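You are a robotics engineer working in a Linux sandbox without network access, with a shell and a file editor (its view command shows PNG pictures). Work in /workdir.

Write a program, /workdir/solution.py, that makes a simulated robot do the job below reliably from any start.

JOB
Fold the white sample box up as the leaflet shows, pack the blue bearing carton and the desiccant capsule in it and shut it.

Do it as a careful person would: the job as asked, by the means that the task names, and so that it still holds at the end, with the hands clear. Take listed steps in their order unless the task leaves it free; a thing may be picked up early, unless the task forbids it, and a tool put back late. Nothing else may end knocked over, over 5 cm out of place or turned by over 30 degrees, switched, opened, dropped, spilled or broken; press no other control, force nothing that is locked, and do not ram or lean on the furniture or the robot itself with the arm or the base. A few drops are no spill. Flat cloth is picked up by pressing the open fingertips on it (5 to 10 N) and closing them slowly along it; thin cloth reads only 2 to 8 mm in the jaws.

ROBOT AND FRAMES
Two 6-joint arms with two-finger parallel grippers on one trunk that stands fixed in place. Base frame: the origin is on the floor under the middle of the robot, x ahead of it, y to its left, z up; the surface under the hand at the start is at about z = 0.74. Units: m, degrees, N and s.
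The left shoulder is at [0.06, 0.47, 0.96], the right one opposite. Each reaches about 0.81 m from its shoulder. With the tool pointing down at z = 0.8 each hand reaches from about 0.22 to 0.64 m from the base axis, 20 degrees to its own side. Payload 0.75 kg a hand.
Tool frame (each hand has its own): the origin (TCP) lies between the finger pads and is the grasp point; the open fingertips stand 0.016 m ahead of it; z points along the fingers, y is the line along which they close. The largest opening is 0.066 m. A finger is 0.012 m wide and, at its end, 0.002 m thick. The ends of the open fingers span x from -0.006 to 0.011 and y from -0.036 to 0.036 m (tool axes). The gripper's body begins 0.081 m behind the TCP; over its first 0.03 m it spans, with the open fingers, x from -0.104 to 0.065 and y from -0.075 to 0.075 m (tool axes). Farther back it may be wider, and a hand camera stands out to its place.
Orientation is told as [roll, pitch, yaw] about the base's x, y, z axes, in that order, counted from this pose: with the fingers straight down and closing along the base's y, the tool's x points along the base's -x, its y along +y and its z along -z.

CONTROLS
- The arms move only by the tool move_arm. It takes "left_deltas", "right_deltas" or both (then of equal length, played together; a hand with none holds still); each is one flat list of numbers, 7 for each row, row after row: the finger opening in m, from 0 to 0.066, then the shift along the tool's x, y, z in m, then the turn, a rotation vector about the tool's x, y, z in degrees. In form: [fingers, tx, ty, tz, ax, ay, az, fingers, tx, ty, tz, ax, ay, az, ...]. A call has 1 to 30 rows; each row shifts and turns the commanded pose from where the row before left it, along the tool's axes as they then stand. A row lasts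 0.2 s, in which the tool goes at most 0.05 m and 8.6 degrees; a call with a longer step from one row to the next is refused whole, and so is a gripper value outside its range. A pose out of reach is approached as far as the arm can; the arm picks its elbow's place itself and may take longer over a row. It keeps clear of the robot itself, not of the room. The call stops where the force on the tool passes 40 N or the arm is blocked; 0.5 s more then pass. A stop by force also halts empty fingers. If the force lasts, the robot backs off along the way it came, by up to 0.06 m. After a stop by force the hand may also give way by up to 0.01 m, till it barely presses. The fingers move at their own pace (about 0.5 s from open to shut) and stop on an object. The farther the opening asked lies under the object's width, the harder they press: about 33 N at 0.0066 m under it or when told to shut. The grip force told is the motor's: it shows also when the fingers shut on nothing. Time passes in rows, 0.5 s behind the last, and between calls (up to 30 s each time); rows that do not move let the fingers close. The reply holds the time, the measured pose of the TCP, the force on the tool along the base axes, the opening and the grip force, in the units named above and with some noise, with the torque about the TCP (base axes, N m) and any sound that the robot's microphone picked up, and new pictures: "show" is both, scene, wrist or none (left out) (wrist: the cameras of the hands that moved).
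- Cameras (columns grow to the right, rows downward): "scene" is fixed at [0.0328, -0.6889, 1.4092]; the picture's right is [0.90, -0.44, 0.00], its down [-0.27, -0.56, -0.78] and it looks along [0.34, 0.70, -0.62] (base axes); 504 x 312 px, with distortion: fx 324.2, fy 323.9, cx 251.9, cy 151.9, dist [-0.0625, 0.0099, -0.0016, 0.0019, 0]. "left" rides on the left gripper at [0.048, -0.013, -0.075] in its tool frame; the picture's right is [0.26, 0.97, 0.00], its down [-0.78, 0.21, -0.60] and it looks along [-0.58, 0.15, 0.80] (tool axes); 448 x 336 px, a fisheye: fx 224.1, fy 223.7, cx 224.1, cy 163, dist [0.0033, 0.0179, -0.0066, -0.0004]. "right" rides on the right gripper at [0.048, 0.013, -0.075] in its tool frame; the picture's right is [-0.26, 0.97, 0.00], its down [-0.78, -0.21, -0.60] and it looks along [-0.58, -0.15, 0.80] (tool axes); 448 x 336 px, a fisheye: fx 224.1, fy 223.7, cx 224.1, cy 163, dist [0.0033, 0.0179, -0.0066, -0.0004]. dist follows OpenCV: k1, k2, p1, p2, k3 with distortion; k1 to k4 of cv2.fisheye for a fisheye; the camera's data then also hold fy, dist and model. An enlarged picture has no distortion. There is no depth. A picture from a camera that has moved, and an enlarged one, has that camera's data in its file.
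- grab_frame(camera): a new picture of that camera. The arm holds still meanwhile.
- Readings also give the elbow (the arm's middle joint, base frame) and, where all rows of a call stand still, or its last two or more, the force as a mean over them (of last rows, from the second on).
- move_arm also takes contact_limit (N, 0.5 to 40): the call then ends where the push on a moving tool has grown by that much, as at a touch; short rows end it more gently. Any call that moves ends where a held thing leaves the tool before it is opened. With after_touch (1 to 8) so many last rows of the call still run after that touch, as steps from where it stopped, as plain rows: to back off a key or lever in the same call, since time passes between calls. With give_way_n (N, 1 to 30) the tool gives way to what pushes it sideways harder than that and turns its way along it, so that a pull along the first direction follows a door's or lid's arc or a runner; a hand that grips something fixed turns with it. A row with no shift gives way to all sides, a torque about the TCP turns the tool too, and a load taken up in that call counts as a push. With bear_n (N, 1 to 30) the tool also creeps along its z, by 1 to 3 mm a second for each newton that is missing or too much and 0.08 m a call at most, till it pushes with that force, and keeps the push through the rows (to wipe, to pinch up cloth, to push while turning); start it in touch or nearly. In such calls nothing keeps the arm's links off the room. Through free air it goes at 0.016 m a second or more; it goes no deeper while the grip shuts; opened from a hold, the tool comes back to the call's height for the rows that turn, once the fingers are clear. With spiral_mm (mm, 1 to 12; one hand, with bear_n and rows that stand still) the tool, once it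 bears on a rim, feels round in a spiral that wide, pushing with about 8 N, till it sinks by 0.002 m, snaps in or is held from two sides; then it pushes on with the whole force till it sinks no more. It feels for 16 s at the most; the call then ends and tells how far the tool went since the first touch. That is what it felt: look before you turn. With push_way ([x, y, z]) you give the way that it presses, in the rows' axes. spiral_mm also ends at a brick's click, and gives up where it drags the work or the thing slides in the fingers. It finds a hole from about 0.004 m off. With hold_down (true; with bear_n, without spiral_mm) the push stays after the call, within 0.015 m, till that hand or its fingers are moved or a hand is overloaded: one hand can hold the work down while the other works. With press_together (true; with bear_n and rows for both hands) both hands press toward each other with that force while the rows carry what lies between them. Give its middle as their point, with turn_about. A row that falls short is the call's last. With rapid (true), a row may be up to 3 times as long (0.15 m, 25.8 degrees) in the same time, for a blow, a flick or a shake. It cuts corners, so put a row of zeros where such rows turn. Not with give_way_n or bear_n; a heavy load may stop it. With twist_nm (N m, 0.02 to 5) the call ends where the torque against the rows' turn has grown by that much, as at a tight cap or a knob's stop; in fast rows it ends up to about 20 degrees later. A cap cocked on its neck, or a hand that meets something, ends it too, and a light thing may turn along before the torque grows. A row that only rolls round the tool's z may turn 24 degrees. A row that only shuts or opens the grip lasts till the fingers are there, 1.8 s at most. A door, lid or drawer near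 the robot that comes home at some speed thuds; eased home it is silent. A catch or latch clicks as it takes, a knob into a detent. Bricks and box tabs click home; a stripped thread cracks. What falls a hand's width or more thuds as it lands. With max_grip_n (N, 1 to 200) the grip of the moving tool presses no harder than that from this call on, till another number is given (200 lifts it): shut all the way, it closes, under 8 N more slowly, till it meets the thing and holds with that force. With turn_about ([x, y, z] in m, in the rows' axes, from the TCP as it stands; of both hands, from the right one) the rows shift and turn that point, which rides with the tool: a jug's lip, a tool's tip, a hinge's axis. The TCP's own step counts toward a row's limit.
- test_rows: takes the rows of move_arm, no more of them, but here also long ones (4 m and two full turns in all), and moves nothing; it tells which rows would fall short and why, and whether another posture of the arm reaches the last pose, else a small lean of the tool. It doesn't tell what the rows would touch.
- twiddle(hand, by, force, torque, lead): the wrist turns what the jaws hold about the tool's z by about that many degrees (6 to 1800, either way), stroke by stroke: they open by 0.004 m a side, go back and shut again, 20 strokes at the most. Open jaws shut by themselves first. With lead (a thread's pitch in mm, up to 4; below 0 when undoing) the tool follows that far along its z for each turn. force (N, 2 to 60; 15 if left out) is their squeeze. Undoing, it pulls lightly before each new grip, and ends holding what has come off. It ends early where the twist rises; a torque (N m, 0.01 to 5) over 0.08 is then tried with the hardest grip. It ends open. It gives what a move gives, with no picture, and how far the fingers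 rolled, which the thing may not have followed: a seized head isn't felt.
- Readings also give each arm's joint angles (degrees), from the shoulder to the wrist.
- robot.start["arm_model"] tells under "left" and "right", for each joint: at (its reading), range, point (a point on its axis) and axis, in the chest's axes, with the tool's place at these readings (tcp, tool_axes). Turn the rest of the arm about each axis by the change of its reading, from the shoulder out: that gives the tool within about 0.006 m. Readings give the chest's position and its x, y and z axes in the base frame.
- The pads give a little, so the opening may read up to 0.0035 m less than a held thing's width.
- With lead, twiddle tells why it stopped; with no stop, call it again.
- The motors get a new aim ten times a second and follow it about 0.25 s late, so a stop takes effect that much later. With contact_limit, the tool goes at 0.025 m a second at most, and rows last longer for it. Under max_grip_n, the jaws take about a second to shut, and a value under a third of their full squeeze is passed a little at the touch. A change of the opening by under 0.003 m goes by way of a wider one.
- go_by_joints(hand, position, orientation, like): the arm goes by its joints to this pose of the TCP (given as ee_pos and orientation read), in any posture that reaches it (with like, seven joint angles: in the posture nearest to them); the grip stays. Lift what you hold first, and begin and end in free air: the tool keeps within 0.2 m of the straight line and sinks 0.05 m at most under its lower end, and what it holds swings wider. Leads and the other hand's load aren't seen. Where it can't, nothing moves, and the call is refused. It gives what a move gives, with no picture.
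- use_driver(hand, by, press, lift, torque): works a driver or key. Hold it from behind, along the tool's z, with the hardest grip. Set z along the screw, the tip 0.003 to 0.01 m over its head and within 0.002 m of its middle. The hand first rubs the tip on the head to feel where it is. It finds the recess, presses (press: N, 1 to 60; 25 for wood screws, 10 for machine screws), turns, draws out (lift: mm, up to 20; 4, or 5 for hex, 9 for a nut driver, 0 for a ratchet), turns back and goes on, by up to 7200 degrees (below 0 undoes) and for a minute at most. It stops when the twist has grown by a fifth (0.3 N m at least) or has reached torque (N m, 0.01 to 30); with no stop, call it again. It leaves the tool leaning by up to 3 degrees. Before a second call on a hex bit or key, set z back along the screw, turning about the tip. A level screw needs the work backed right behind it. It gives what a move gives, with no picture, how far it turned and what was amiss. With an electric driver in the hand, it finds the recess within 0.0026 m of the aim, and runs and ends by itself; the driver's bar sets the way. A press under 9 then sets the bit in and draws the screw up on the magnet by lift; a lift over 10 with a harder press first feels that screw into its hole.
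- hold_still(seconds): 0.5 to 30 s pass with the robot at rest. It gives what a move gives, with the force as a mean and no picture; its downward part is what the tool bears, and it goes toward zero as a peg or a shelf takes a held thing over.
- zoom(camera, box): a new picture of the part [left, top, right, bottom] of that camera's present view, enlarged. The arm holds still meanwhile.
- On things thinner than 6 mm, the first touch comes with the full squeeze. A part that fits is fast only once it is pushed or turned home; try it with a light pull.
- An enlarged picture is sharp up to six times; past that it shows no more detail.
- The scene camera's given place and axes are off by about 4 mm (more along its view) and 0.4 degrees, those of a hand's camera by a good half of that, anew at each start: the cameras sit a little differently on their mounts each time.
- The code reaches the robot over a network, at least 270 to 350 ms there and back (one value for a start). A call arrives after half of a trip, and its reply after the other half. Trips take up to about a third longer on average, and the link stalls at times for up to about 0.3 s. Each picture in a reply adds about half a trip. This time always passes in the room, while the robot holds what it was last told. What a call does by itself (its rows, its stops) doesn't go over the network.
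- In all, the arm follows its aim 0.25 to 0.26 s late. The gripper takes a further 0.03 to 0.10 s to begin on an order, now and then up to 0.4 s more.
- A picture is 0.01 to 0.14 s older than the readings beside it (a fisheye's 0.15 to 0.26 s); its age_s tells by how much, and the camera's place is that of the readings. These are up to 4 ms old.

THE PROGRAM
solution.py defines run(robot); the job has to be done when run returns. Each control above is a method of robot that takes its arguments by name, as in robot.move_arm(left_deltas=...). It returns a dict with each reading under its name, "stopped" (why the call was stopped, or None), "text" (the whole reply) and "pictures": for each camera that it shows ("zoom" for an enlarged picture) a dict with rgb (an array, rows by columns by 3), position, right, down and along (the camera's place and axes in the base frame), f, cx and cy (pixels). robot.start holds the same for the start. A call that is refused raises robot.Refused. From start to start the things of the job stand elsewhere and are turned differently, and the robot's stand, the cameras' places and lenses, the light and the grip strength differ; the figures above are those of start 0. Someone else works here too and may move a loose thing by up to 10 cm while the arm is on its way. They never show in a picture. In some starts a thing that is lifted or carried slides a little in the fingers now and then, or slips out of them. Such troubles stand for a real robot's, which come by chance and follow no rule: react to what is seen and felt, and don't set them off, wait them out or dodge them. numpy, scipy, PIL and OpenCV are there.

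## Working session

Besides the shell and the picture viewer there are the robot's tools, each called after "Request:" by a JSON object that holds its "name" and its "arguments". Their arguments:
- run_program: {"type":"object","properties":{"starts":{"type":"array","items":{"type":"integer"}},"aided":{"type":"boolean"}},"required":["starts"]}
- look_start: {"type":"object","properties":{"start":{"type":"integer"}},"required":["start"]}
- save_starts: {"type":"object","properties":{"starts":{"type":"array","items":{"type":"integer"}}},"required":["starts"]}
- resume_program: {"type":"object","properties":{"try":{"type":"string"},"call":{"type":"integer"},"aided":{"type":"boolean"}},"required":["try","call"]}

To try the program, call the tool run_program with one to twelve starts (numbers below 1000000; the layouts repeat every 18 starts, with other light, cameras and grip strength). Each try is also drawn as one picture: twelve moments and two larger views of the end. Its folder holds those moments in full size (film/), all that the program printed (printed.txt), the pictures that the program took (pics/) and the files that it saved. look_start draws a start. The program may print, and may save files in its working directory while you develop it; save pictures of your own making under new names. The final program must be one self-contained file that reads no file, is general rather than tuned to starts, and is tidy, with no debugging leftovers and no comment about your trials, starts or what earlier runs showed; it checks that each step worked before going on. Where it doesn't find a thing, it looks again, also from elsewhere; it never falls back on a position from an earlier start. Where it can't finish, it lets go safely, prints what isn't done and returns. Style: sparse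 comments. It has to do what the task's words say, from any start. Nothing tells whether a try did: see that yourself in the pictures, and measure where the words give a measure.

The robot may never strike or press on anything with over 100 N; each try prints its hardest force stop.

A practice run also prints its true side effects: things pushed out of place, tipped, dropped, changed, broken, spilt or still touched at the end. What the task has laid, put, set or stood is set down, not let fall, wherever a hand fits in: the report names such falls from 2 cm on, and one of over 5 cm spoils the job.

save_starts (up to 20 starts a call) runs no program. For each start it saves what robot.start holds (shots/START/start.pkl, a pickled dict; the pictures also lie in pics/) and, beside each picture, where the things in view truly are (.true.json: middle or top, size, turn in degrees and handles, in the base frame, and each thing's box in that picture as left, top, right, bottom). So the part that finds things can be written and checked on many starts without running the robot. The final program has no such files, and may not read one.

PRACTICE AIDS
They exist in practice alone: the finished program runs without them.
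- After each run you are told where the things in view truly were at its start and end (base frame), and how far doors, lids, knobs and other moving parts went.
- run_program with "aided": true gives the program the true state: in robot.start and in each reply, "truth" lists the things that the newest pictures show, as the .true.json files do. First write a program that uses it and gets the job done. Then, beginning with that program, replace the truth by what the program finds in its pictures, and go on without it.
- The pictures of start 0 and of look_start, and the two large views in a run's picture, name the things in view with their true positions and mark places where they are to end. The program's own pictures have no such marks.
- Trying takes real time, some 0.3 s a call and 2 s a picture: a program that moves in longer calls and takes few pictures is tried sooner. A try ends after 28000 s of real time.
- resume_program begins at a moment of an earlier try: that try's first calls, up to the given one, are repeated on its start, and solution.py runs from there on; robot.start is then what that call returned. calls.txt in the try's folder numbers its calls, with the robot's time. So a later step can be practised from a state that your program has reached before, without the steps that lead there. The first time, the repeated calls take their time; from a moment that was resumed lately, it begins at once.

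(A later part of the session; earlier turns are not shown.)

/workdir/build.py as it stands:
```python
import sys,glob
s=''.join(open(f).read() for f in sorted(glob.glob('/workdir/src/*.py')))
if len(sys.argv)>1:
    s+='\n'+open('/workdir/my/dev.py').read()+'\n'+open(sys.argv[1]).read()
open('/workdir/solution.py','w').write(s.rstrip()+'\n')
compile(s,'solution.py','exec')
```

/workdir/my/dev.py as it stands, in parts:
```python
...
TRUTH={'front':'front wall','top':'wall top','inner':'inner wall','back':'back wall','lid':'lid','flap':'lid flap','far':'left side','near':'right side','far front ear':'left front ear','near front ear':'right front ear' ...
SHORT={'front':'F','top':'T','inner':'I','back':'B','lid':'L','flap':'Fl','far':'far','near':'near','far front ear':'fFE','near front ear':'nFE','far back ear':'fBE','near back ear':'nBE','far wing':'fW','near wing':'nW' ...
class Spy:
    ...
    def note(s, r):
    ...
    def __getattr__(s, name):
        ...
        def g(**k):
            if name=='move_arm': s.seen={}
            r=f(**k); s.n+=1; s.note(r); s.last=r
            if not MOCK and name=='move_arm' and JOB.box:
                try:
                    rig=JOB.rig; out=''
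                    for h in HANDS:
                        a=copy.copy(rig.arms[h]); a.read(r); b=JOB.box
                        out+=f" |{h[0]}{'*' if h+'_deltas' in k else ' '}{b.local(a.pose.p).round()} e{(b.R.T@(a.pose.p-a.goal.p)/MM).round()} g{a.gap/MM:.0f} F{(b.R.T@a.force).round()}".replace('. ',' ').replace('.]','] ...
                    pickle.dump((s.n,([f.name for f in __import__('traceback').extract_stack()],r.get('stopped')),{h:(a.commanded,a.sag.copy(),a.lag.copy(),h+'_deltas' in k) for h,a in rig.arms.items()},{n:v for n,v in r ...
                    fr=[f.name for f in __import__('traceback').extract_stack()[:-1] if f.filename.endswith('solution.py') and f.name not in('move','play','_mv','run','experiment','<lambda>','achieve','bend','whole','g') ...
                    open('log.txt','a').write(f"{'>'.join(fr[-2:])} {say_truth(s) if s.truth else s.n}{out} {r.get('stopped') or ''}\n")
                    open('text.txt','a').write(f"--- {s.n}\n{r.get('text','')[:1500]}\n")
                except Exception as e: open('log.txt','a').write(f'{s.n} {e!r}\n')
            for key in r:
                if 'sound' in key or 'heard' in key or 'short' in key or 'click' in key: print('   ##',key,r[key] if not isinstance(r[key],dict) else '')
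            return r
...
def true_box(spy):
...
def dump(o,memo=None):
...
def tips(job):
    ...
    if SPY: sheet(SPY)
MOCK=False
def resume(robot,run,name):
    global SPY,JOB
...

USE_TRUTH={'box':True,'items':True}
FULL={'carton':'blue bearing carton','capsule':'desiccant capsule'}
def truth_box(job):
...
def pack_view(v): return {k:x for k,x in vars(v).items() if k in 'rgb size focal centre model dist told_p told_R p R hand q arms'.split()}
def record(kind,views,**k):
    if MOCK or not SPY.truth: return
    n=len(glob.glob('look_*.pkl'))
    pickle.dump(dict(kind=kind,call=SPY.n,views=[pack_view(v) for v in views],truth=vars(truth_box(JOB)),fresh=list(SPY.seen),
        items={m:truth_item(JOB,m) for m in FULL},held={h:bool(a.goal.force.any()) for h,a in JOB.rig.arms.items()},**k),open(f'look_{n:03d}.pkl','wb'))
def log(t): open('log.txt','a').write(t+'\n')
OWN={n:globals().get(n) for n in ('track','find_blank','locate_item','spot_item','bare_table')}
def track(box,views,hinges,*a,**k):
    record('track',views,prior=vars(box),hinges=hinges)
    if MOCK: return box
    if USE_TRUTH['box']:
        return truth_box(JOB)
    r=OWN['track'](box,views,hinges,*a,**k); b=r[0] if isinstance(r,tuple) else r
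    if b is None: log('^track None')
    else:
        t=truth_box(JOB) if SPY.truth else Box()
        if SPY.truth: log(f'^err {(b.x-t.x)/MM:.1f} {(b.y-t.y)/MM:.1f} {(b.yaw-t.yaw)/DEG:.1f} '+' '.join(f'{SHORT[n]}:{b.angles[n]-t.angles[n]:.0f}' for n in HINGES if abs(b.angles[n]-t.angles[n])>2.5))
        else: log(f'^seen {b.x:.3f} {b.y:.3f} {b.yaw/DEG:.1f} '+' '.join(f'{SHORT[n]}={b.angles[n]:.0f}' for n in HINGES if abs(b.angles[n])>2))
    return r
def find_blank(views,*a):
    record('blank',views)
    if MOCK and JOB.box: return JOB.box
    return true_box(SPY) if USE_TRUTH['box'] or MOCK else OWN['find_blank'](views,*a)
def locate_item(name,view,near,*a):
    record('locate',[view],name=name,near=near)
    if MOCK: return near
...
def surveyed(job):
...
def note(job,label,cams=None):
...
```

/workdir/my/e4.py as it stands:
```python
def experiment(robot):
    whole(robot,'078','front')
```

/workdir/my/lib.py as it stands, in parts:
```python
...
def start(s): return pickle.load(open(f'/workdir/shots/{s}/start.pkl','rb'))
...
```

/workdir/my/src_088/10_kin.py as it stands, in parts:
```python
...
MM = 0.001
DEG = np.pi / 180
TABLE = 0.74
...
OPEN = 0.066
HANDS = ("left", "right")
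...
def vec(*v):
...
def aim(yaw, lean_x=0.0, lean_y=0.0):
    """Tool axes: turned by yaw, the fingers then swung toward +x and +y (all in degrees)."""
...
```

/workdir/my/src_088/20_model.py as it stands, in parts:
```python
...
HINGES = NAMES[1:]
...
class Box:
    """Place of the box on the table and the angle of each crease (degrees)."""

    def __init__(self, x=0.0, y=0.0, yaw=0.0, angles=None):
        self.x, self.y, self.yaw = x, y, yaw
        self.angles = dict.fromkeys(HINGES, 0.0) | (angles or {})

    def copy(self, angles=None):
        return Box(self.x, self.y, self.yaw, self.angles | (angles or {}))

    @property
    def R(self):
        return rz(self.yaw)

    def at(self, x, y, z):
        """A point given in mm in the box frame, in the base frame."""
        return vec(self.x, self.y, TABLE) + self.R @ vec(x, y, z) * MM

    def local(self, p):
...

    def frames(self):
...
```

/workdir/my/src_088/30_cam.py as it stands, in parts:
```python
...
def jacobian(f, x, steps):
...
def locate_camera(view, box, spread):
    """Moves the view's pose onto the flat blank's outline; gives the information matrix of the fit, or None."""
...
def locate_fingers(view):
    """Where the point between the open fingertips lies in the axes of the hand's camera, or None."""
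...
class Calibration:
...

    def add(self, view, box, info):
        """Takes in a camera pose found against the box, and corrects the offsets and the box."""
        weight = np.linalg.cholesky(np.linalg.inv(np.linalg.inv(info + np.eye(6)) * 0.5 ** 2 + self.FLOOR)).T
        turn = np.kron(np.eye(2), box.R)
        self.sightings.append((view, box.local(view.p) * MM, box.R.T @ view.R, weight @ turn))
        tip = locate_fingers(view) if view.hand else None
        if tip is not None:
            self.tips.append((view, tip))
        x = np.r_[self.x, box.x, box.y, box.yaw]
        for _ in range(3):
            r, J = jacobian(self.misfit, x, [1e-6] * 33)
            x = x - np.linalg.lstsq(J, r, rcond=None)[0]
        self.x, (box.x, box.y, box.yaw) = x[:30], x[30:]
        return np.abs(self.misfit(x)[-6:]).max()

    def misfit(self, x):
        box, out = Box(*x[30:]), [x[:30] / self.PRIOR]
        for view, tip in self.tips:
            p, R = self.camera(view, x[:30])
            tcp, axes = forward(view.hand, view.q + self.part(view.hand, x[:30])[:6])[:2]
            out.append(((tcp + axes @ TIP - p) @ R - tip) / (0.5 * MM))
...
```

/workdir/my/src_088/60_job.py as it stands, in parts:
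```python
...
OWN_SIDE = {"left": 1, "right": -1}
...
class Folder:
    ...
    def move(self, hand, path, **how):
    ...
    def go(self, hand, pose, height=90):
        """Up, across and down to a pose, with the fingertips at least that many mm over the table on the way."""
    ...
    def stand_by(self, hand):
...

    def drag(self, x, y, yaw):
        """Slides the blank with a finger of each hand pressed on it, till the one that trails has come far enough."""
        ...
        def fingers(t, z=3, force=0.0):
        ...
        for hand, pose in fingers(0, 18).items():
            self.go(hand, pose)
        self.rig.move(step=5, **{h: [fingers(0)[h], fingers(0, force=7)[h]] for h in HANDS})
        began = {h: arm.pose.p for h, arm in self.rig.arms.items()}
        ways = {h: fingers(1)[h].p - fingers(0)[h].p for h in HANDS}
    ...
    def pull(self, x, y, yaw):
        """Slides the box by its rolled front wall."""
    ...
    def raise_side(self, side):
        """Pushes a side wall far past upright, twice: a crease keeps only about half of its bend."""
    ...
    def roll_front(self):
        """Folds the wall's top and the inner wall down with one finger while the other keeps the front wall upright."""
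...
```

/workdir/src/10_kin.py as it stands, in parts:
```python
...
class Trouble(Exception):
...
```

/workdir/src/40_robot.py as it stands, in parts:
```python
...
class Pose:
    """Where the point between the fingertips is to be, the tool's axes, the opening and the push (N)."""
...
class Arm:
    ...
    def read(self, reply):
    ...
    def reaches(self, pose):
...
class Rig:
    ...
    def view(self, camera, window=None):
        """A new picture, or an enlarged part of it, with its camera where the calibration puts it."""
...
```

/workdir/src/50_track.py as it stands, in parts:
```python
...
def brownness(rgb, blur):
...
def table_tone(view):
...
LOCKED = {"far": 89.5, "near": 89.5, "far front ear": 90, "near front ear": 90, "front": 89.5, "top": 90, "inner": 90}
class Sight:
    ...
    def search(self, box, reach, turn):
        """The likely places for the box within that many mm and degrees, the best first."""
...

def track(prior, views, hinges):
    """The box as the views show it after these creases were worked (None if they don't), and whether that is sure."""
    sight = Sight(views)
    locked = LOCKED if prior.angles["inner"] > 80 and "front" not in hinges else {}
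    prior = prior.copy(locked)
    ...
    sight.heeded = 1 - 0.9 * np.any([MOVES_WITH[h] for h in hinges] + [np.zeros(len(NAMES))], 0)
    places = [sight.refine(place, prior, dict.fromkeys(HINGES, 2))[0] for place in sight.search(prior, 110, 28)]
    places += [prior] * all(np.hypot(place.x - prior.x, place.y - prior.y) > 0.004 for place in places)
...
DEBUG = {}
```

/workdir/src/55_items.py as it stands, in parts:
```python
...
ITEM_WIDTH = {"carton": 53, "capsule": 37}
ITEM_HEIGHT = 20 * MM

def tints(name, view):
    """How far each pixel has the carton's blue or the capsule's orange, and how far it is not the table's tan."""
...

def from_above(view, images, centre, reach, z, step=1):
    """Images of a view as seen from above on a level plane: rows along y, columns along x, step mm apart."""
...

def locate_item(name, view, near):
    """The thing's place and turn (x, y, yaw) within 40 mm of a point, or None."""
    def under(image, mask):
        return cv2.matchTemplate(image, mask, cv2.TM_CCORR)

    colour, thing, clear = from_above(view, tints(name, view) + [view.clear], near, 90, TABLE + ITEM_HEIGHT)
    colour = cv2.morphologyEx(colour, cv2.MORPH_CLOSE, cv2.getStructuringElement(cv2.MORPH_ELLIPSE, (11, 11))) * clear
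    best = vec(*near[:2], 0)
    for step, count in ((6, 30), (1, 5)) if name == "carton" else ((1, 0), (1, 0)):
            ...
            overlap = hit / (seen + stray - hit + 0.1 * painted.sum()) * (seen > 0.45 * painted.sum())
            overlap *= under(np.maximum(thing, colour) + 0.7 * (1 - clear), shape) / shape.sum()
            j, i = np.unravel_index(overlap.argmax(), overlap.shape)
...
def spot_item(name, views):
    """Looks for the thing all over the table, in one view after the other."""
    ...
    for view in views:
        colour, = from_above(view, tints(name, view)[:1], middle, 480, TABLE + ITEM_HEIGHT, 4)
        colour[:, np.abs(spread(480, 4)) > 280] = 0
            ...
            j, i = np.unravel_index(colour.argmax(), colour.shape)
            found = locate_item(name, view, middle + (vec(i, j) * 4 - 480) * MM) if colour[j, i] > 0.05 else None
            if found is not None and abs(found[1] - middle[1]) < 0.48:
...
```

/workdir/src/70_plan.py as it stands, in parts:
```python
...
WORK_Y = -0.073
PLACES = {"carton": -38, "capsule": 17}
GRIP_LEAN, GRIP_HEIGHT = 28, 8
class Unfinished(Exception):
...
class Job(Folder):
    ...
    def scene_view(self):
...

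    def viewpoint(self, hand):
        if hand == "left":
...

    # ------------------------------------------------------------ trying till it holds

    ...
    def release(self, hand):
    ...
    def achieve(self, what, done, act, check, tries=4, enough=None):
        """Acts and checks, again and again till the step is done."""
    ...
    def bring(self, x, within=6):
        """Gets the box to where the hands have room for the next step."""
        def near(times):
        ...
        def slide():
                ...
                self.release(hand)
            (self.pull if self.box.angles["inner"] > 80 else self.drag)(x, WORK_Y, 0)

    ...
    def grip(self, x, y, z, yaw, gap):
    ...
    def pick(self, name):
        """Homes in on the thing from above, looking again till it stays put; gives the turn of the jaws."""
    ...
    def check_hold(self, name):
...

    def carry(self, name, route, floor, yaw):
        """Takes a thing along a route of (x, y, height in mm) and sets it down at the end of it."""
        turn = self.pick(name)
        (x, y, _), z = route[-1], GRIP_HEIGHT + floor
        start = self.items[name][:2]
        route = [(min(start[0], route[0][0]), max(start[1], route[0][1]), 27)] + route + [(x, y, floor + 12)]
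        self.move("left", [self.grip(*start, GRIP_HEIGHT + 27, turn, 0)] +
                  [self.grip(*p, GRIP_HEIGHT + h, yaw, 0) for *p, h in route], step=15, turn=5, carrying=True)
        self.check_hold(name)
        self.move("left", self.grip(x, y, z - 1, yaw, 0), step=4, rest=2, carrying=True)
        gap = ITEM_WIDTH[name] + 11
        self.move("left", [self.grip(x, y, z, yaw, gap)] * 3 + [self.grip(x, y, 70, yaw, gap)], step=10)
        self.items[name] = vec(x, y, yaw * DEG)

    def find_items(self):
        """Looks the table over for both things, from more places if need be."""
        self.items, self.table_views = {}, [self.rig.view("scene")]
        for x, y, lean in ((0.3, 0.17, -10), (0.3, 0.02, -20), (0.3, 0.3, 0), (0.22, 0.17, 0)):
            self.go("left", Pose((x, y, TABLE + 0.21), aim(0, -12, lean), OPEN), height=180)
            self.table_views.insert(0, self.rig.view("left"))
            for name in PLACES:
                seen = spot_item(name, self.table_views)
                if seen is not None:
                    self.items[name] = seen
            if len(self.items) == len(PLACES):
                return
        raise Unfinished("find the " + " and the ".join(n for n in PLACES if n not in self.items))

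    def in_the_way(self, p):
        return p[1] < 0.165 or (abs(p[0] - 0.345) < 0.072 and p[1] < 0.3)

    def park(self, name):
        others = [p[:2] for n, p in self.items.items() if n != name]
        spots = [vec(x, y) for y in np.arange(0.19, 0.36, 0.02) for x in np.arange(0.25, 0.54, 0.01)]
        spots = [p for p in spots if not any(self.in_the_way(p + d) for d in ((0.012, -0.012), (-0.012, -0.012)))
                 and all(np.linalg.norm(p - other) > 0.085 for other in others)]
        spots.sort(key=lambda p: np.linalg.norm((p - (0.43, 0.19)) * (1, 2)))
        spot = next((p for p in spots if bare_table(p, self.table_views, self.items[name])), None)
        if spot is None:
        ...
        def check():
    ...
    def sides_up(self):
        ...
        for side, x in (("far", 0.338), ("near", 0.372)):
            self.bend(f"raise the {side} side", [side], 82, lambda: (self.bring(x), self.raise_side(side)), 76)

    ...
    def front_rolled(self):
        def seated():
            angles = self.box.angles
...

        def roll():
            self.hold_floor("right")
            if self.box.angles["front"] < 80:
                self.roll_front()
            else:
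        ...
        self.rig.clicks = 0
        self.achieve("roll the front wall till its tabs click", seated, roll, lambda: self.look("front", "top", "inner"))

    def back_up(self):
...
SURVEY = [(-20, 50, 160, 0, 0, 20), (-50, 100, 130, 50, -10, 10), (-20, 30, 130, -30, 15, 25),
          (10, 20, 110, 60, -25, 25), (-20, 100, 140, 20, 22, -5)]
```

```bash
cd /workdir && python3 - <<'E'
s=open('src/55_items.py').read()
a=s.index('def tints'); b=s.index('def from_above')
s=s[:a]+'''def tint(name, excess):
    """How far a pixel, by how much browner than the table it is, has the carton's blue or the capsule's orange."""
    return np.clip((-excess - 0.5) / 0.2 if name == "carton" else (excess - 0.15) / 0.15, 0, 1)


'''+s[b:]
s=s.replace('''    colour, thing, clear = from_above(view, tints(name, view) + [view.clear], near, 90, TABLE + ITEM_HEIGHT)
    colour = cv2.morphologyEx(colour, cv2.MORPH_CLOSE, cv2.getStructuringElement(cv2.MORPH_ELLIPSE, (11, 11))) * clear
''','''    excess, clear = from_above(view, (brownness(view.rgb, 0.3) - table_tone(view), view.clear), near, 90, TABLE + ITEM_HEIGHT)
    on_card = np.median((excess * clear)[55:-55, 55:-55]) < -0.2
    colour = tint(name, excess + 0.2 * (on_card and name == "capsule")) * clear
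    colour = cv2.morphologyEx(colour, cv2.MORPH_CLOSE, cv2.getStructuringElement(cv2.MORPH_ELLIPSE, (11, 11))) * clear
    thing = np.maximum(colour, np.clip((np.abs(excess) - 0.1) / 0.12, 0, 1) * clear) + 0.7 * (1 - clear)
''')
s=s.replace("under(np.maximum(thing, colour) + 0.7 * (1 - clear), shape)","under(thing, shape)")
s=s.replace("colour, = from_above(view, tints(name, view)[:1], middle,","colour, = from_above(view, [tint(name, brownness(view.rgb, 0.3) - table_tone(view)) * view.clear], middle,")
s=s.replace("colour[j, i] > 0.05","colour[j, i] > 0.02")
open('src/55_items.py','w').write(s)

s=open('src/50_track.py').read()
s=s.replace('def track(prior, views, hinges):','def track(prior, views, hinges, reach=110, turn=28):').replace("sight.search(prior, 110, 28)","sight.search(prior, reach, turn)")
s=s.replace('''locked = LOCKED if prior.angles["inner"] > 80 and "front" not in hinges else {}''','''locked = LOCKED if prior.rolled and "front" not in hinges else {}''')
open('src/50_track.py','w').write(s)

s=open('src/20_model.py').read()
s=s.replace('''    def at(self, x, y, z):''','''    @property
    def rolled(self):
        return self.angles["front"] > 75 and self.angles["top"] + self.angles["inner"] > 160

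    def at(self, x, y, z):''')
open('src/20_model.py','w').write(s)

s=open('src/30_cam.py').read()
a=s.index('    def add(self'); b=s.index('    def misfit')
s=s[:a]+'''    def add(self, view, box, info):
        """Takes in a camera pose found against the box and corrects the offsets and the box, unless it is at odds."""
        weight = np.linalg.cholesky(np.linalg.inv(np.linalg.inv(info + np.eye(6)) * 0.5 ** 2 + self.FLOOR)).T
        turn = np.kron(np.eye(2), box.R)
        self.sightings.append((view, box.local(view.p) * MM, box.R.T @ view.R, weight @ turn))
        tip = locate_fingers(view) if view.hand else None
        if tip is not None:
            self.tips.append((view, tip))
        x = np.r_[self.x, box.x, box.y, box.yaw]
        for _ in range(3):
            r, J = jacobian(self.misfit, x, [1e-6] * 33)
            x = x - np.linalg.lstsq(J, r, rcond=None)[0]
        self.last = np.abs(self.misfit(x)[-6:]).max(), np.abs(x[:30] / self.PRIOR).max()
        if np.abs(self.misfit(x)[-6:]).max() > 6:
            self.sightings.pop()
            return False
        self.x, (box.x, box.y, box.yaw) = x[:30], x[30:]
        return True

'''+s[b:]
open('src/30_cam.py','w').write(s)

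p=open('src/70_plan.py').read()
a=p.index('    def viewpoint'); b=p.index('    # ------------------------------------------------------------ trying')
p=p[:a]+'''    def viewpoint(self, hand, k=0):
        s = OWN_SIDE[hand]
        raised = hand == "right" and self.box.angles["back"] + self.box.angles["lid"] > 15
        x, y, z, lean = ((0, 0, 0, -20), (70, -30, 30, -24), (0, 40, 20, -15), (20, 0, 90, -15))[k]
        place = vec(265 + x, s * (115 + y + 85 * raised), 160 + z + 90 * raised) * MM + (0, WORK_Y, TABLE)
        return Pose(place, aim(0, lean, -2 - 20 * s), OPEN)

    def look(self, *hinges):
        """Finds the box anew, and the angles of these creases; in doubt from more places, at last with both hands."""
        views = []
        for k in range(4):
            if k == 2:
                views = []
                for hand in HANDS:
                    self.release(hand)
            free = [hand for hand, arm in self.rig.arms.items() if not arm.goal.force.any()]
            for hand in free:
                arm, pose = self.rig.arms[hand], self.viewpoint(hand, k)
                if arm.reaches(pose) and np.linalg.norm(pose.p - arm.goal.p) > 0.02:
                    self.go(hand, pose, height=(pose.p[2] - TABLE) / MM)
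            views += [self.scene_view() if k < 3 else self.rig.view("scene")] + [self.rig.view(hand) for hand in free]
            box, sure = track(self.box, views, hinges, *((110, 28) if k < 2 else (280, 60)))
            if sure or (box and k >= 2):
                self.box = box
                return
        raise Unfinished("find the box")

    def check_unmoved(self):
        box, _ = track(self.box, [self.scene_view()] + [self.rig.view(hand) for hand in HANDS], ())
        if box and np.hypot(box.x - self.box.x, box.y - self.box.y) > 0.02:
            self.box = box
            raise Trouble("the blank has been moved")

    def survey(self):
        """Learns from the flat blank where the cameras and the fingers truly are; anew if the blank is moved meanwhile."""
        calibration = self.rig.calibration
        before = calibration.x
        for _ in range(3):
            calibration.x, calibration.sightings, calibration.tips = before, [], []
            for hand in HANDS:
                self.stand_by(hand)
            self.find_blank()
            began = self.sight(self.scene_view(), 2)
            counts = [self.fly_over(hand) for hand in ("right", "left")]
            if min(counts) >= 3 and (not began or self.sight(self.scene_view(), 2)):
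                self.surveyed()
                return
        raise Unfinished("measure the blank")

    def find_blank(self):
        self.box = find_blank(self.rig.view("scene"))
        for hand, y in (("right", -0.15), ("left", 0.05), ("right", -0.3), ("left", 0.2)):
            if self.box is None:
                self.go(hand, Pose((0.28, y, TABLE + 0.24), aim(0, -15), OPEN), height=200)
                self.box = find_blank(self.rig.view(hand))
                self.stand_by(hand)
        if self.box is None:
            raise Unfinished("find the blank")

    def sight(self, view, doubt):
        info = locate_camera(view, self.box, doubt)
        good = info is not None and self.rig.calibration.add(view, self.box, info)
        self.note(f"sight {good} {None if info is None else np.round(self.rig.calibration.last, 1)}")
        return good

    def fly_over(self, hand):
        """Sights the blank from several poses of a hand; gives the number of good sightings."""
        s, good = OWN_SIDE[hand], 0
        middle = vec((self.box.x + 0.35) / 2, self.box.y / 2, TABLE)
        poses = [Pose(middle + vec(x, s * y, z) * MM, aim(-s * yaw, lean_x, -s * lean_y), OPEN)
                 for x, y, z, yaw, lean_x, lean_y in SURVEY]
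        for pose in filter(self.rig.arms[hand].reaches, poses + [self.viewpoint(hand)]):
            self.move(hand, pose, free=True, rest=1)
            good += self.sight(self.rig.view(hand), 2 if good else 8)
        self.stand_by(hand)
        return good

'''+p[b:]
p=p.replace('''(self.pull if self.box.angles["inner"] > 80 else self.drag)(x, WORK_Y, 0)''','''if self.box.rolled:
                self.pull(x, WORK_Y, 0)
            else:
                self.drag(x, WORK_Y, 0, self.check_unmoved if not near(4)() else lambda: None)''')
p=p.replace('''lambda: (self.bring(x), self.raise_side(side)), 76)''','''lambda: (self.bring(x), self.raise_side(side)), 76,
                      also=[side + " front ear", side + " back ear"])''')
a=p.index('        def seated():'); b=p.index('        def roll():')
p=p[:a]+p[b:]
p=p.replace('''        self.achieve("roll the front wall till its tabs click", seated, roll, lambda: self.look("front", "top", "inner"))
''','''        self.achieve("roll the front wall till its tabs click", lambda: self.box.rolled and self.rig.clicks >= 2, roll,
                     lambda: self.look("front", "top", "inner"))
        self.box.angles.update(LOCKED)
''')
p=p.replace('''if self.box.angles["front"] < 80:
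                self.roll_front()''','''if not self.box.rolled:
                self.roll_front()''')
a=p.index('    def carry('); b=p.index('    def in_the_way')
p=p[:a]+'''    def carry(self, name, route, floor, yaw):
        """Takes a thing along a route of (x, y, height in mm) and sets it down at the end of it, or else where it stood."""
        turn = self.pick(name)
        (x, y, _), start = route[-1], self.items[name][:2]
        route = [(min(start[0], route[0][0]), max(start[1], route[0][1]), 27)] + route + [(x, y, floor + 12)]
        path = [self.grip(*start, GRIP_HEIGHT + 27, turn, 0)] + [self.grip(*p, GRIP_HEIGHT + h, yaw, 0) for *p, h in route]
        try:
            self.move("left", path, step=15, turn=5, carrying=True)
        except Trouble:
            self.check_hold(name)
            here = self.rig.left.pose.p
            self.move("left", path[int(np.argmin([np.linalg.norm(pose.p - here) for pose in path]))::-1], step=15, turn=5)
            self.set_down(name, *start, 0, turn)
            raise
        self.check_hold(name)
        self.set_down(name, x, y, floor, yaw)

    def set_down(self, name, x, y, floor, yaw):
        z, gap = GRIP_HEIGHT + floor, ITEM_WIDTH[name] + 11
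        self.move("left", self.grip(x, y, z - 1, yaw, 0), step=4, rest=2, carrying=True)
        self.move("left", [self.grip(x, y, z, yaw, gap)] * 3 + [self.grip(x, y, 70, yaw, gap)], step=10)
        self.items[name] = vec(x, y, yaw * DEG)

    def find_items(self):
        """Looks the table over for both things, from more places if need be."""
        self.items, self.table_views = {}, []
        for x, y, lean in ((0.3, 0.17, -10), (0.3, 0.02, -20), (0.3, 0.3, 0), (0.22, 0.17, 0), (0.37, 0.1, -20), (0.3, -0.04, -10)):
            self.go("left", Pose((x, y, TABLE + 0.21), aim(0, -12, lean), OPEN), height=180)
            self.table_views = [self.rig.view("left")] + self.table_views + [self.rig.view("scene")]
            for name in PLACES:
                seen = spot_item(name, self.table_views)
                if seen is not None:
                    self.items[name] = seen
            if len(self.items) == len(PLACES):
                return
        raise Unfinished("find the " + " and the ".join(n for n in PLACES if n not in self.items))

'''+p[b:]
open('src/70_plan.py','w').write(p)

j=open('src/60_job.py').read()
j=j.replace("def drag(self, x, y, yaw):","def drag(self, x, y, yaw, check):").replace('''            self.go(hand, pose)
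        self.rig.move(step=5, **{h: [fingers(0)[h]''','''            self.go(hand, pose)
        check()
        self.rig.move(step=5, **{h: [fingers(0)[h]''')
open('src/60_job.py','w').write(j)

d=open('my/dev.py').read()
a=d.index('def track(box'); b=d.index('def locate_item(')
d=d[:a]+'''def track(box,views,hinges,*a,**k):
    record('track',views,prior=vars(box),hinges=hinges)
    if MOCK: return box,True
    if USE_TRUTH['box']: return truth_box(JOB),True
    t0=time.time(); r=OWN['track'](box,views,hinges,*a,**k); b=r[0]; ev,cnt=DEBUG['support']
    tail=f" q{ev/max(cnt,1):.2f}"+('' if r[1] else ' UNSURE '+' '.join(f"{SHORT[h]}:{DEBUG['leads'].get(h,0):.0f}/{DEBUG['errors'][h]:.0f}" for h in hinges[:1]))
    if b is None: log('^track None'+tail)
    elif SPY.truth:
        t=truth_box(JOB)
        log(f'^err {(b.x-t.x)/MM:.0f} {(b.y-t.y)/MM:.0f} {(b.yaw-t.yaw)/DEG:.0f} '+' '.join(f'{SHORT[n]}:{b.angles[n]-t.angles[n]:.0f}'+('' if 'white sample box '+TRUTH[n] in SPY.seen else '?') for n in HINGES if abs(b.angles[n]-t.angles[n])>(25 if n in('top','inner') else 3.5))+tail)
    else: log(f'^seen {b.x:.3f} {b.y:.3f} {b.yaw/DEG:.1f} '+' '.join(f'{SHORT[n]}={b.angles[n]:.0f}' for n in HINGES if abs(b.angles[n])>3)+tail)
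    return r
def find_blank(view):
    record('blank',[view])
    if MOCK and LASTBOX: return LASTBOX[0]
    return true_box(SPY) if USE_TRUTH['box'] or MOCK else OWN['find_blank'](view)
LASTBOX=[]
'''+d[b:]
d=d.replace("USE_TRUTH={'box':True,'items':True}","USE_TRUTH={'box':False,'items':False}")
d=d.replace('''    if MOCK or not SPY.truth: return
    n=len(glob.glob('look_*.pkl'))
    pickle.dump(dict(kind=kind,call=SPY.n,views=[pack_view(v) for v in views],truth=vars(truth_box(JOB)),''','''    if MOCK: return
    n=len(glob.glob('look_*.pkl'))
    pickle.dump(dict(kind=kind,call=SPY.n,views=[pack_view(v) for v in views],truth=vars(truth_box(JOB) if SPY.truth else JOB.box or Box()),''')
d=d.replace("if not MOCK and name=='move_arm' and JOB.box:","if not MOCK and name=='move_arm' and JOB and JOB.box:").replace("MOCK=False\n","MOCK=False; JOB=None\n")
open('my/dev.py','w').write(d)
E
cat my/mock.py; OMP_NUM_THREADS=1 python3 my/t10.py 088 | tail -2; df -h /workdir | tail -1
```

```text
# kinematic dry run with clearances: python3 my/mock.py START
import sys,pickle,json,runpy,os,inspect,numpy as np,mujoco,cv2
from scipy.spatial.transform import Rotation as Rot
from scipy.spatial import ConvexHull
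os.makedirs('/tmp/mock',exist_ok=True); os.chdir('/tmp/mock')
G=runpy.run_path('/workdir/solution.py'); G=G['run'].__globals__; G['MOCK']=True
G['SAG'][:]=0; s=int(sys.argv[1]); os.environ['START']=str(s); H=G['HANDS']; blk=G['block']; LIM=float(os.environ.get('LIM',12))
parts={}; LX=float(os.environ.get('LX',.52))
for h in H:
    for n,p in zip('f+ f- root+ root- rail motor wrist bracket strut lens'.split(),G['hand_parts'](h,0)): parts[h[0]+':'+n]=p
    parts[h[0]+':fore']=blk(-.03,.32,-.04,.04,-.035,.035)
for n in G['NAMES']: o=G['PANELS'][n][3]; parts['b:'+n]=np.r_[np.c_[o,0*o[:,0]-.0014],np.c_[o,0*o[:,0]+.0014]]
parts['w:plate']=blk(-.1,.18,-.7,.7,.80,.833); parts['w:table']=blk(.17,1,-.8,.8,.6,.74)
parts['w:leaflet']=np.array([(x,y,z) for y in(-.4,.15) for x,z in((LX,.74),(LX+.193,.74),(LX+.13,1.005))])
xml='<mujoco><asset>'+''.join(f'<mesh name="{n}" vertex="{" ".join(map(str,p.ravel()))}"/>' for n,p in parts.items())+'</asset><worldbody>'+''.join(f'<body mocap="true"><geom type="mesh" mesh="{n}"/></body>' for n in parts)+'</worldbody></mujoco>'
M=mujoco.MjModel.from_xml_string(xml); D=mujoco.MjData(M); N=list(parts); ID={n:i for i,n in enumerate(N)}; PL={n:(np.eye(3),np.zeros(3)) for n in N}
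def put(n,R,p): PL[n]=(R,p); D.mocap_pos[ID[n]]=p; D.mocap_quat[ID[n]]=np.roll(Rot.from_matrix(R).as_quat(),1)
def place(job,gaps):
    for h in H:
        q=job.rig.arms[h].q+job.rig.calibration.offsets(h); p,R,ax,pt=G['forward'](h,q)
        for n in N:
            if n[0]==h[0] and n[2:]!='fore': put(n,R,p+R[:,1]*gaps[h]/2*{'+':1,'-':-1}.get(n[-1],0))
        a=G['unit'](pt[3]-pt[2]); put(h[0]+':fore',np.array([a,ax[1],np.cross(a,ax[1])]).T,pt[2])
    if job.box:
        for n,(R,t) in job.box.frames().items(): put('b:'+n,R,t)
    mujoco.mj_kinematics(M,D)
def pairs(hs):
    L=[n for n in N if n[0]=='l']; R=[n for n in N if n[0]=='r']; B=[n for n in N if n[0]=='b']; A=[n for n in L+R if n[0] in [h[0] for h in hs]]; body=[n for n in A if n[2:] not in('f+','f-')]
    return {'hands':[(a,b) for a in L for b in R],'plate':[(a,'w:plate') for a in A],'leaflet':[(a,'w:leaflet') for a in A],'table':[(a,'w:table') for a in body],'box':[(a,b) for a in body for b in B]}
def dist(a,b):
    i,j=ID[a],ID[b]
    if np.linalg.norm(D.geom_xpos[i]-D.geom_xpos[j])>M.geom_rbound[i]+M.geom_rbound[j]+.03: return 30
    d=mujoco.mj_geomDistance(M,D,i,j,.03,None)*1000
    return 30 if d==0 else d
PICS=[]
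def draw(job,label):
    ims=[]; c=job.box.at(0,-30,70)
    for az,el in ((180,8),(125,35)):
        d=G['rz'](np.radians(az-180))@np.array([np.cos(np.radians(el)),0,-np.sin(np.radians(el))]); r=G['unit'](np.cross(d,[0,0,1])); V=np.array([r,np.cross(d,r),d]); F=[]
        for n in N:
            if n[0]=='w' or n[2:]=='fore': continue
            R,p=PL[n]; P=(parts[n]@R.T+p-c)@V.T; hl=ConvexHull(P)
            for t,e in zip(hl.simplices,hl.equations):
                if e[2]<0: F.append((P[t,2].mean()+.2*(n=='b:floor'),P[t,:2],np.array({'l':(200,120,60),'r':(60,120,200),'b':(235,235,235)}[n[0]])*(.45+.55*abs(e[:3]@[.3,.6,.74]))))
        im=np.full((260,400,3),255,np.uint8)
        for _,P,col in sorted(F,key=lambda f:-f[0]): cv2.fillConvexPoly(im,np.rint((P*800+(200,160))*8).astype(np.int32),col.tolist(),cv2.LINE_AA,3)
        cv2.putText(im,label,(3,14),0,.5,(0,0,255),1); ims.append(im)
    PICS.append(np.hstack(ims))
def caller():
    return '<'.join(f'{f.function}:{f.lineno}' for f in inspect.stack(0)[2:] if f.filename.endswith('solution.py') and f.function not in('move','play','_mv','g','run','experiment','<lambda>','achieve','bend','whole'))
class Mock:
    class Refused(Exception): pass
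    def __init__(m):
        m.start=pickle.load(open(f'/workdir/shots/{s}/start.pkl','rb'))
        m.truth=list({t['name']:t for c in ['scene','left','right'] for t in json.load(open(f'/workdir/shots/{s}/pics/000_{c}.true.json'))['things']}.values())
        m.start['truth']=m.truth; m.r={k:v for k,v in m.start.items() if k!='pictures'}; m.r['stopped']=None; m.r['text']=''
        m.P={h:(np.array(m.r[h+'_ee_pos']),Rot.from_euler('xyz',m.r[h+'_orientation'],degrees=True).as_matrix()@G['DOWN']) for h in H}
    def set(m,h,p,R):
        m.P[h]=p,R; m.r[h+'_ee_pos']=p; m.r[h+'_orientation']=Rot.from_matrix(R@G['DOWN']).as_euler('xyz',degrees=True)
    def go_by_joints(m,hand,position,orientation,like):
        m.set(hand,np.array(position),Rot.from_euler('xyz',orientation,degrees=True).as_matrix()@G['DOWN']); return m.r
    def move_arm(m,**k):
        hs=[h for h in H if h+'_deltas' in k]; rows={h:np.reshape(k[h+'_deltas'],(-1,7)) for h in hs}; job=G['JOB']; best={}; PP=pairs(hs); jump=0; lim=99
        for i in range(len(rows[hs[0]])):
            for h in hs:
                p,R=m.P[h]; row=rows[h][i]; m.set(h,p+R@row[1:4],R@G['rotation'](np.radians(row[4:]))); m.r[h+'_finger_gap']=row[0]
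                a=job.rig.arms[h]; q0=a.q; a.read(m.r); jump=max(jump,np.abs(a.q-q0).max()); J=G['JOINT_RANGE']; mg=np.degrees(np.minimum(a.q-J[:,0],J[:,1]-a.q))
                if mg.min()<best.get('joint',(LIM*.7,))[0]: best['joint']=(mg.min(),h,f'q{mg.argmin()+1}')
            place(job,{h:m.r[h+'_finger_gap'] for h in H})
            for key,pp in PP.items():
                d=min((dist(a,b),a,b) for a,b in pp)
                if d[0]<best.get(key,(LIM,))[0]: best[key]=d
        if jump>.3: best['jump']=(np.degrees(jump),'','')
        if os.environ.get('NOBOX'): best.pop('box',0)
        if best.get('jump',(99,))[0]<24: best.pop('jump')
        if best: print('  !',caller(),' '.join(f'{k}={v[0]:.0f}({v[1]} {v[2]})' for k,v in best.items()))
        m.r['clock']+=len(rows[hs[0]])*.2+.85
        return dict(m.r)
    def hold_still(m,seconds): return dict(m.r)
    def grab_frame(m,camera): return {'pictures':{camera:m.start['pictures'][camera]}}
    def zoom(m,camera,box): return {'pictures':{'zoom':m.start['pictures'][camera]}}
m=Mock()
G['locate_camera']=lambda *a:None
G['sheet']=lambda *a:None
for k in('PLAY','SAG'): G[k]=np.zeros(6)
G['STIFFNESS']=np.full(6,1e9)
if 'load' in G:
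    ld=G['load']
    def load(robot,*a):
        tr=m.start.pop('truth'); m.r.pop('truth'); job=ld(robot,*a)
        for h,arm in job.rig.arms.items():
            arm.sag=np.zeros(6); arm.lag=np.zeros(6); arm.commanded=G['forward'](h,arm.wanted)[:2]; m.set(h,*arm.commanded); m.r[h+'_finger_gap']=arm.goal.gap; arm.read(m.r)
        return job
    G['load']=load
G['Arm'].learn=lambda s:None
G['Folder'].note=lambda job,label,*a,**k:draw(job,label) if os.environ.get('DRAW') and any(label.startswith(w) for w in os.environ['DRAW'].split(',')) else None
def achieve(job,what,done,act,check,*a,**k):
    if done() : return
    act()
    if what.startswith('crease'): job.box.angles[what.split()[2]]=14
    if what.startswith('lift the front'): job.box.angles.update(top=10,inner=15)
    if what.startswith('lift the lid'): job.box.angles.update(lid=14)
    if what.startswith('raise the back'): job.box.angles.update(back=27,lid=14)
    if what.startswith('move the') or what.startswith('pack'): G['MOCK_ITEMS'].update(job.items)
    check()
G['Job'].achieve=achieve
G['Job'].check_hold=lambda *a:None
G['run'](m)
print('clock',round(m.r['clock']))
if PICS:
    PICS=PICS[-12:]; PICS+=[PICS[0]*0+255]*(len(PICS)%2); cv2.imwrite('/workdir/my/mock.png',np.vstack([np.hstack(PICS[k:k+2]) for k in range(0,len(PICS),2)]))
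088.11:11 carton 0.0,0.0,-0 o0.76 0.4s
/dev/vda        252G  2.3G   79G   3% /Traceback (most recent call last):
  File "/workdir/my/t10.py", line 6, in <module>
    t0=time.time(); n=d['name']; print(name(d),n,e(locate_item(n,d['views'][0],d['near']),d['items'][n],n),f'{time.time()-t0:.1f}s')
                                                   ~~~~~~~~~~~^^^^^^^^^^^^^^^^^^^^^^^^^^^
  File "<string>", line 1024, in locate_item
  File "<string>", line 1012, in under
cv2.error: OpenCV(4.12.0) /io/opencv/modules/imgproc/src/templmatch.cpp:1168: error: (-215:Assertion failed) (depth == CV_8U || depth == CV_32F) && type == _templ.type() && _img.dims() <= 2 in function 'matchTemplate'
```

```bash
cd /workdir && python3 - <<'E'
s=open('src/55_items.py').read()
s=s.replace("cv2.matchTemplate(image, mask, cv2.TM_CCORR)","cv2.matchTemplate(image.astype(np.float32), mask, cv2.TM_CCORR)")
open('src/55_items.py','w').write(s)
m=open('my/mock.py').read()
m=m.replace("G['locate_camera']=lambda *a:None","G['Job'].sight=lambda *a:True\nG['unhidden']=lambda v:None")
open('my/mock.py','w').write(m)
d=open('my/dev.py').read()
d=d.replace("    if MOCK: return box,True\n","    if MOCK:\n        LASTBOX[:]=[box]; return box,not os.environ.get('UNSURE')\n")
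open('my/dev.py','w').write(d)
E
OMP_NUM_THREADS=1 python3 my/t10.py 088 | tail -2
printf 'def experiment(robot):\n    whole(robot)\n' > my/e4.py; python3 build.py my/e4.py; UNSURE=1 NOBOX=1 LIM=5 LX=.4925 python3 my/mock.py 11 2>&1 | grep -v '^ *$' | cut -c1-170 | tail -40
```

```text
088.11:13 5.5,-4.5,7 o0.66 ; None | 1.0,0.0 o0.84 ; 1.0,-1.0 o0.80
088.11:16 6.5,-7.5,12 o0.49 ; None | None ; None
DONE
clock 1148
```

```bash
cd /workdir; ls; wc -l src/*.py my/dev.py my/e4.py; cat my/e4.py; cat build.py
```

```text
build.py
my
pics
runs
shots
solution.py
src
start0
   109 src/10_kin.py
   111 src/20_model.py
   229 src/30_cam.py
    33 src/35_hand.py
   155 src/40_robot.py
   336 src/50_track.py
    86 src/55_items.py
   426 src/60_job.py
   378 src/70_plan.py
   185 my/dev.py
     2 my/e4.py
  2050 total
def experiment(robot):
    whole(robot)
import sys,glob
s=''.join(open(f).read() for f in sorted(glob.glob('/workdir/src/*.py')))
if len(sys.argv)>1:
    s+='\n'+open('/workdir/my/dev.py').read()+'\n'+open(sys.argv[1]).read()
open('/workdir/solution.py','w').write(s.rstrip()+'\n')
compile(s,'solution.py','exec')
```

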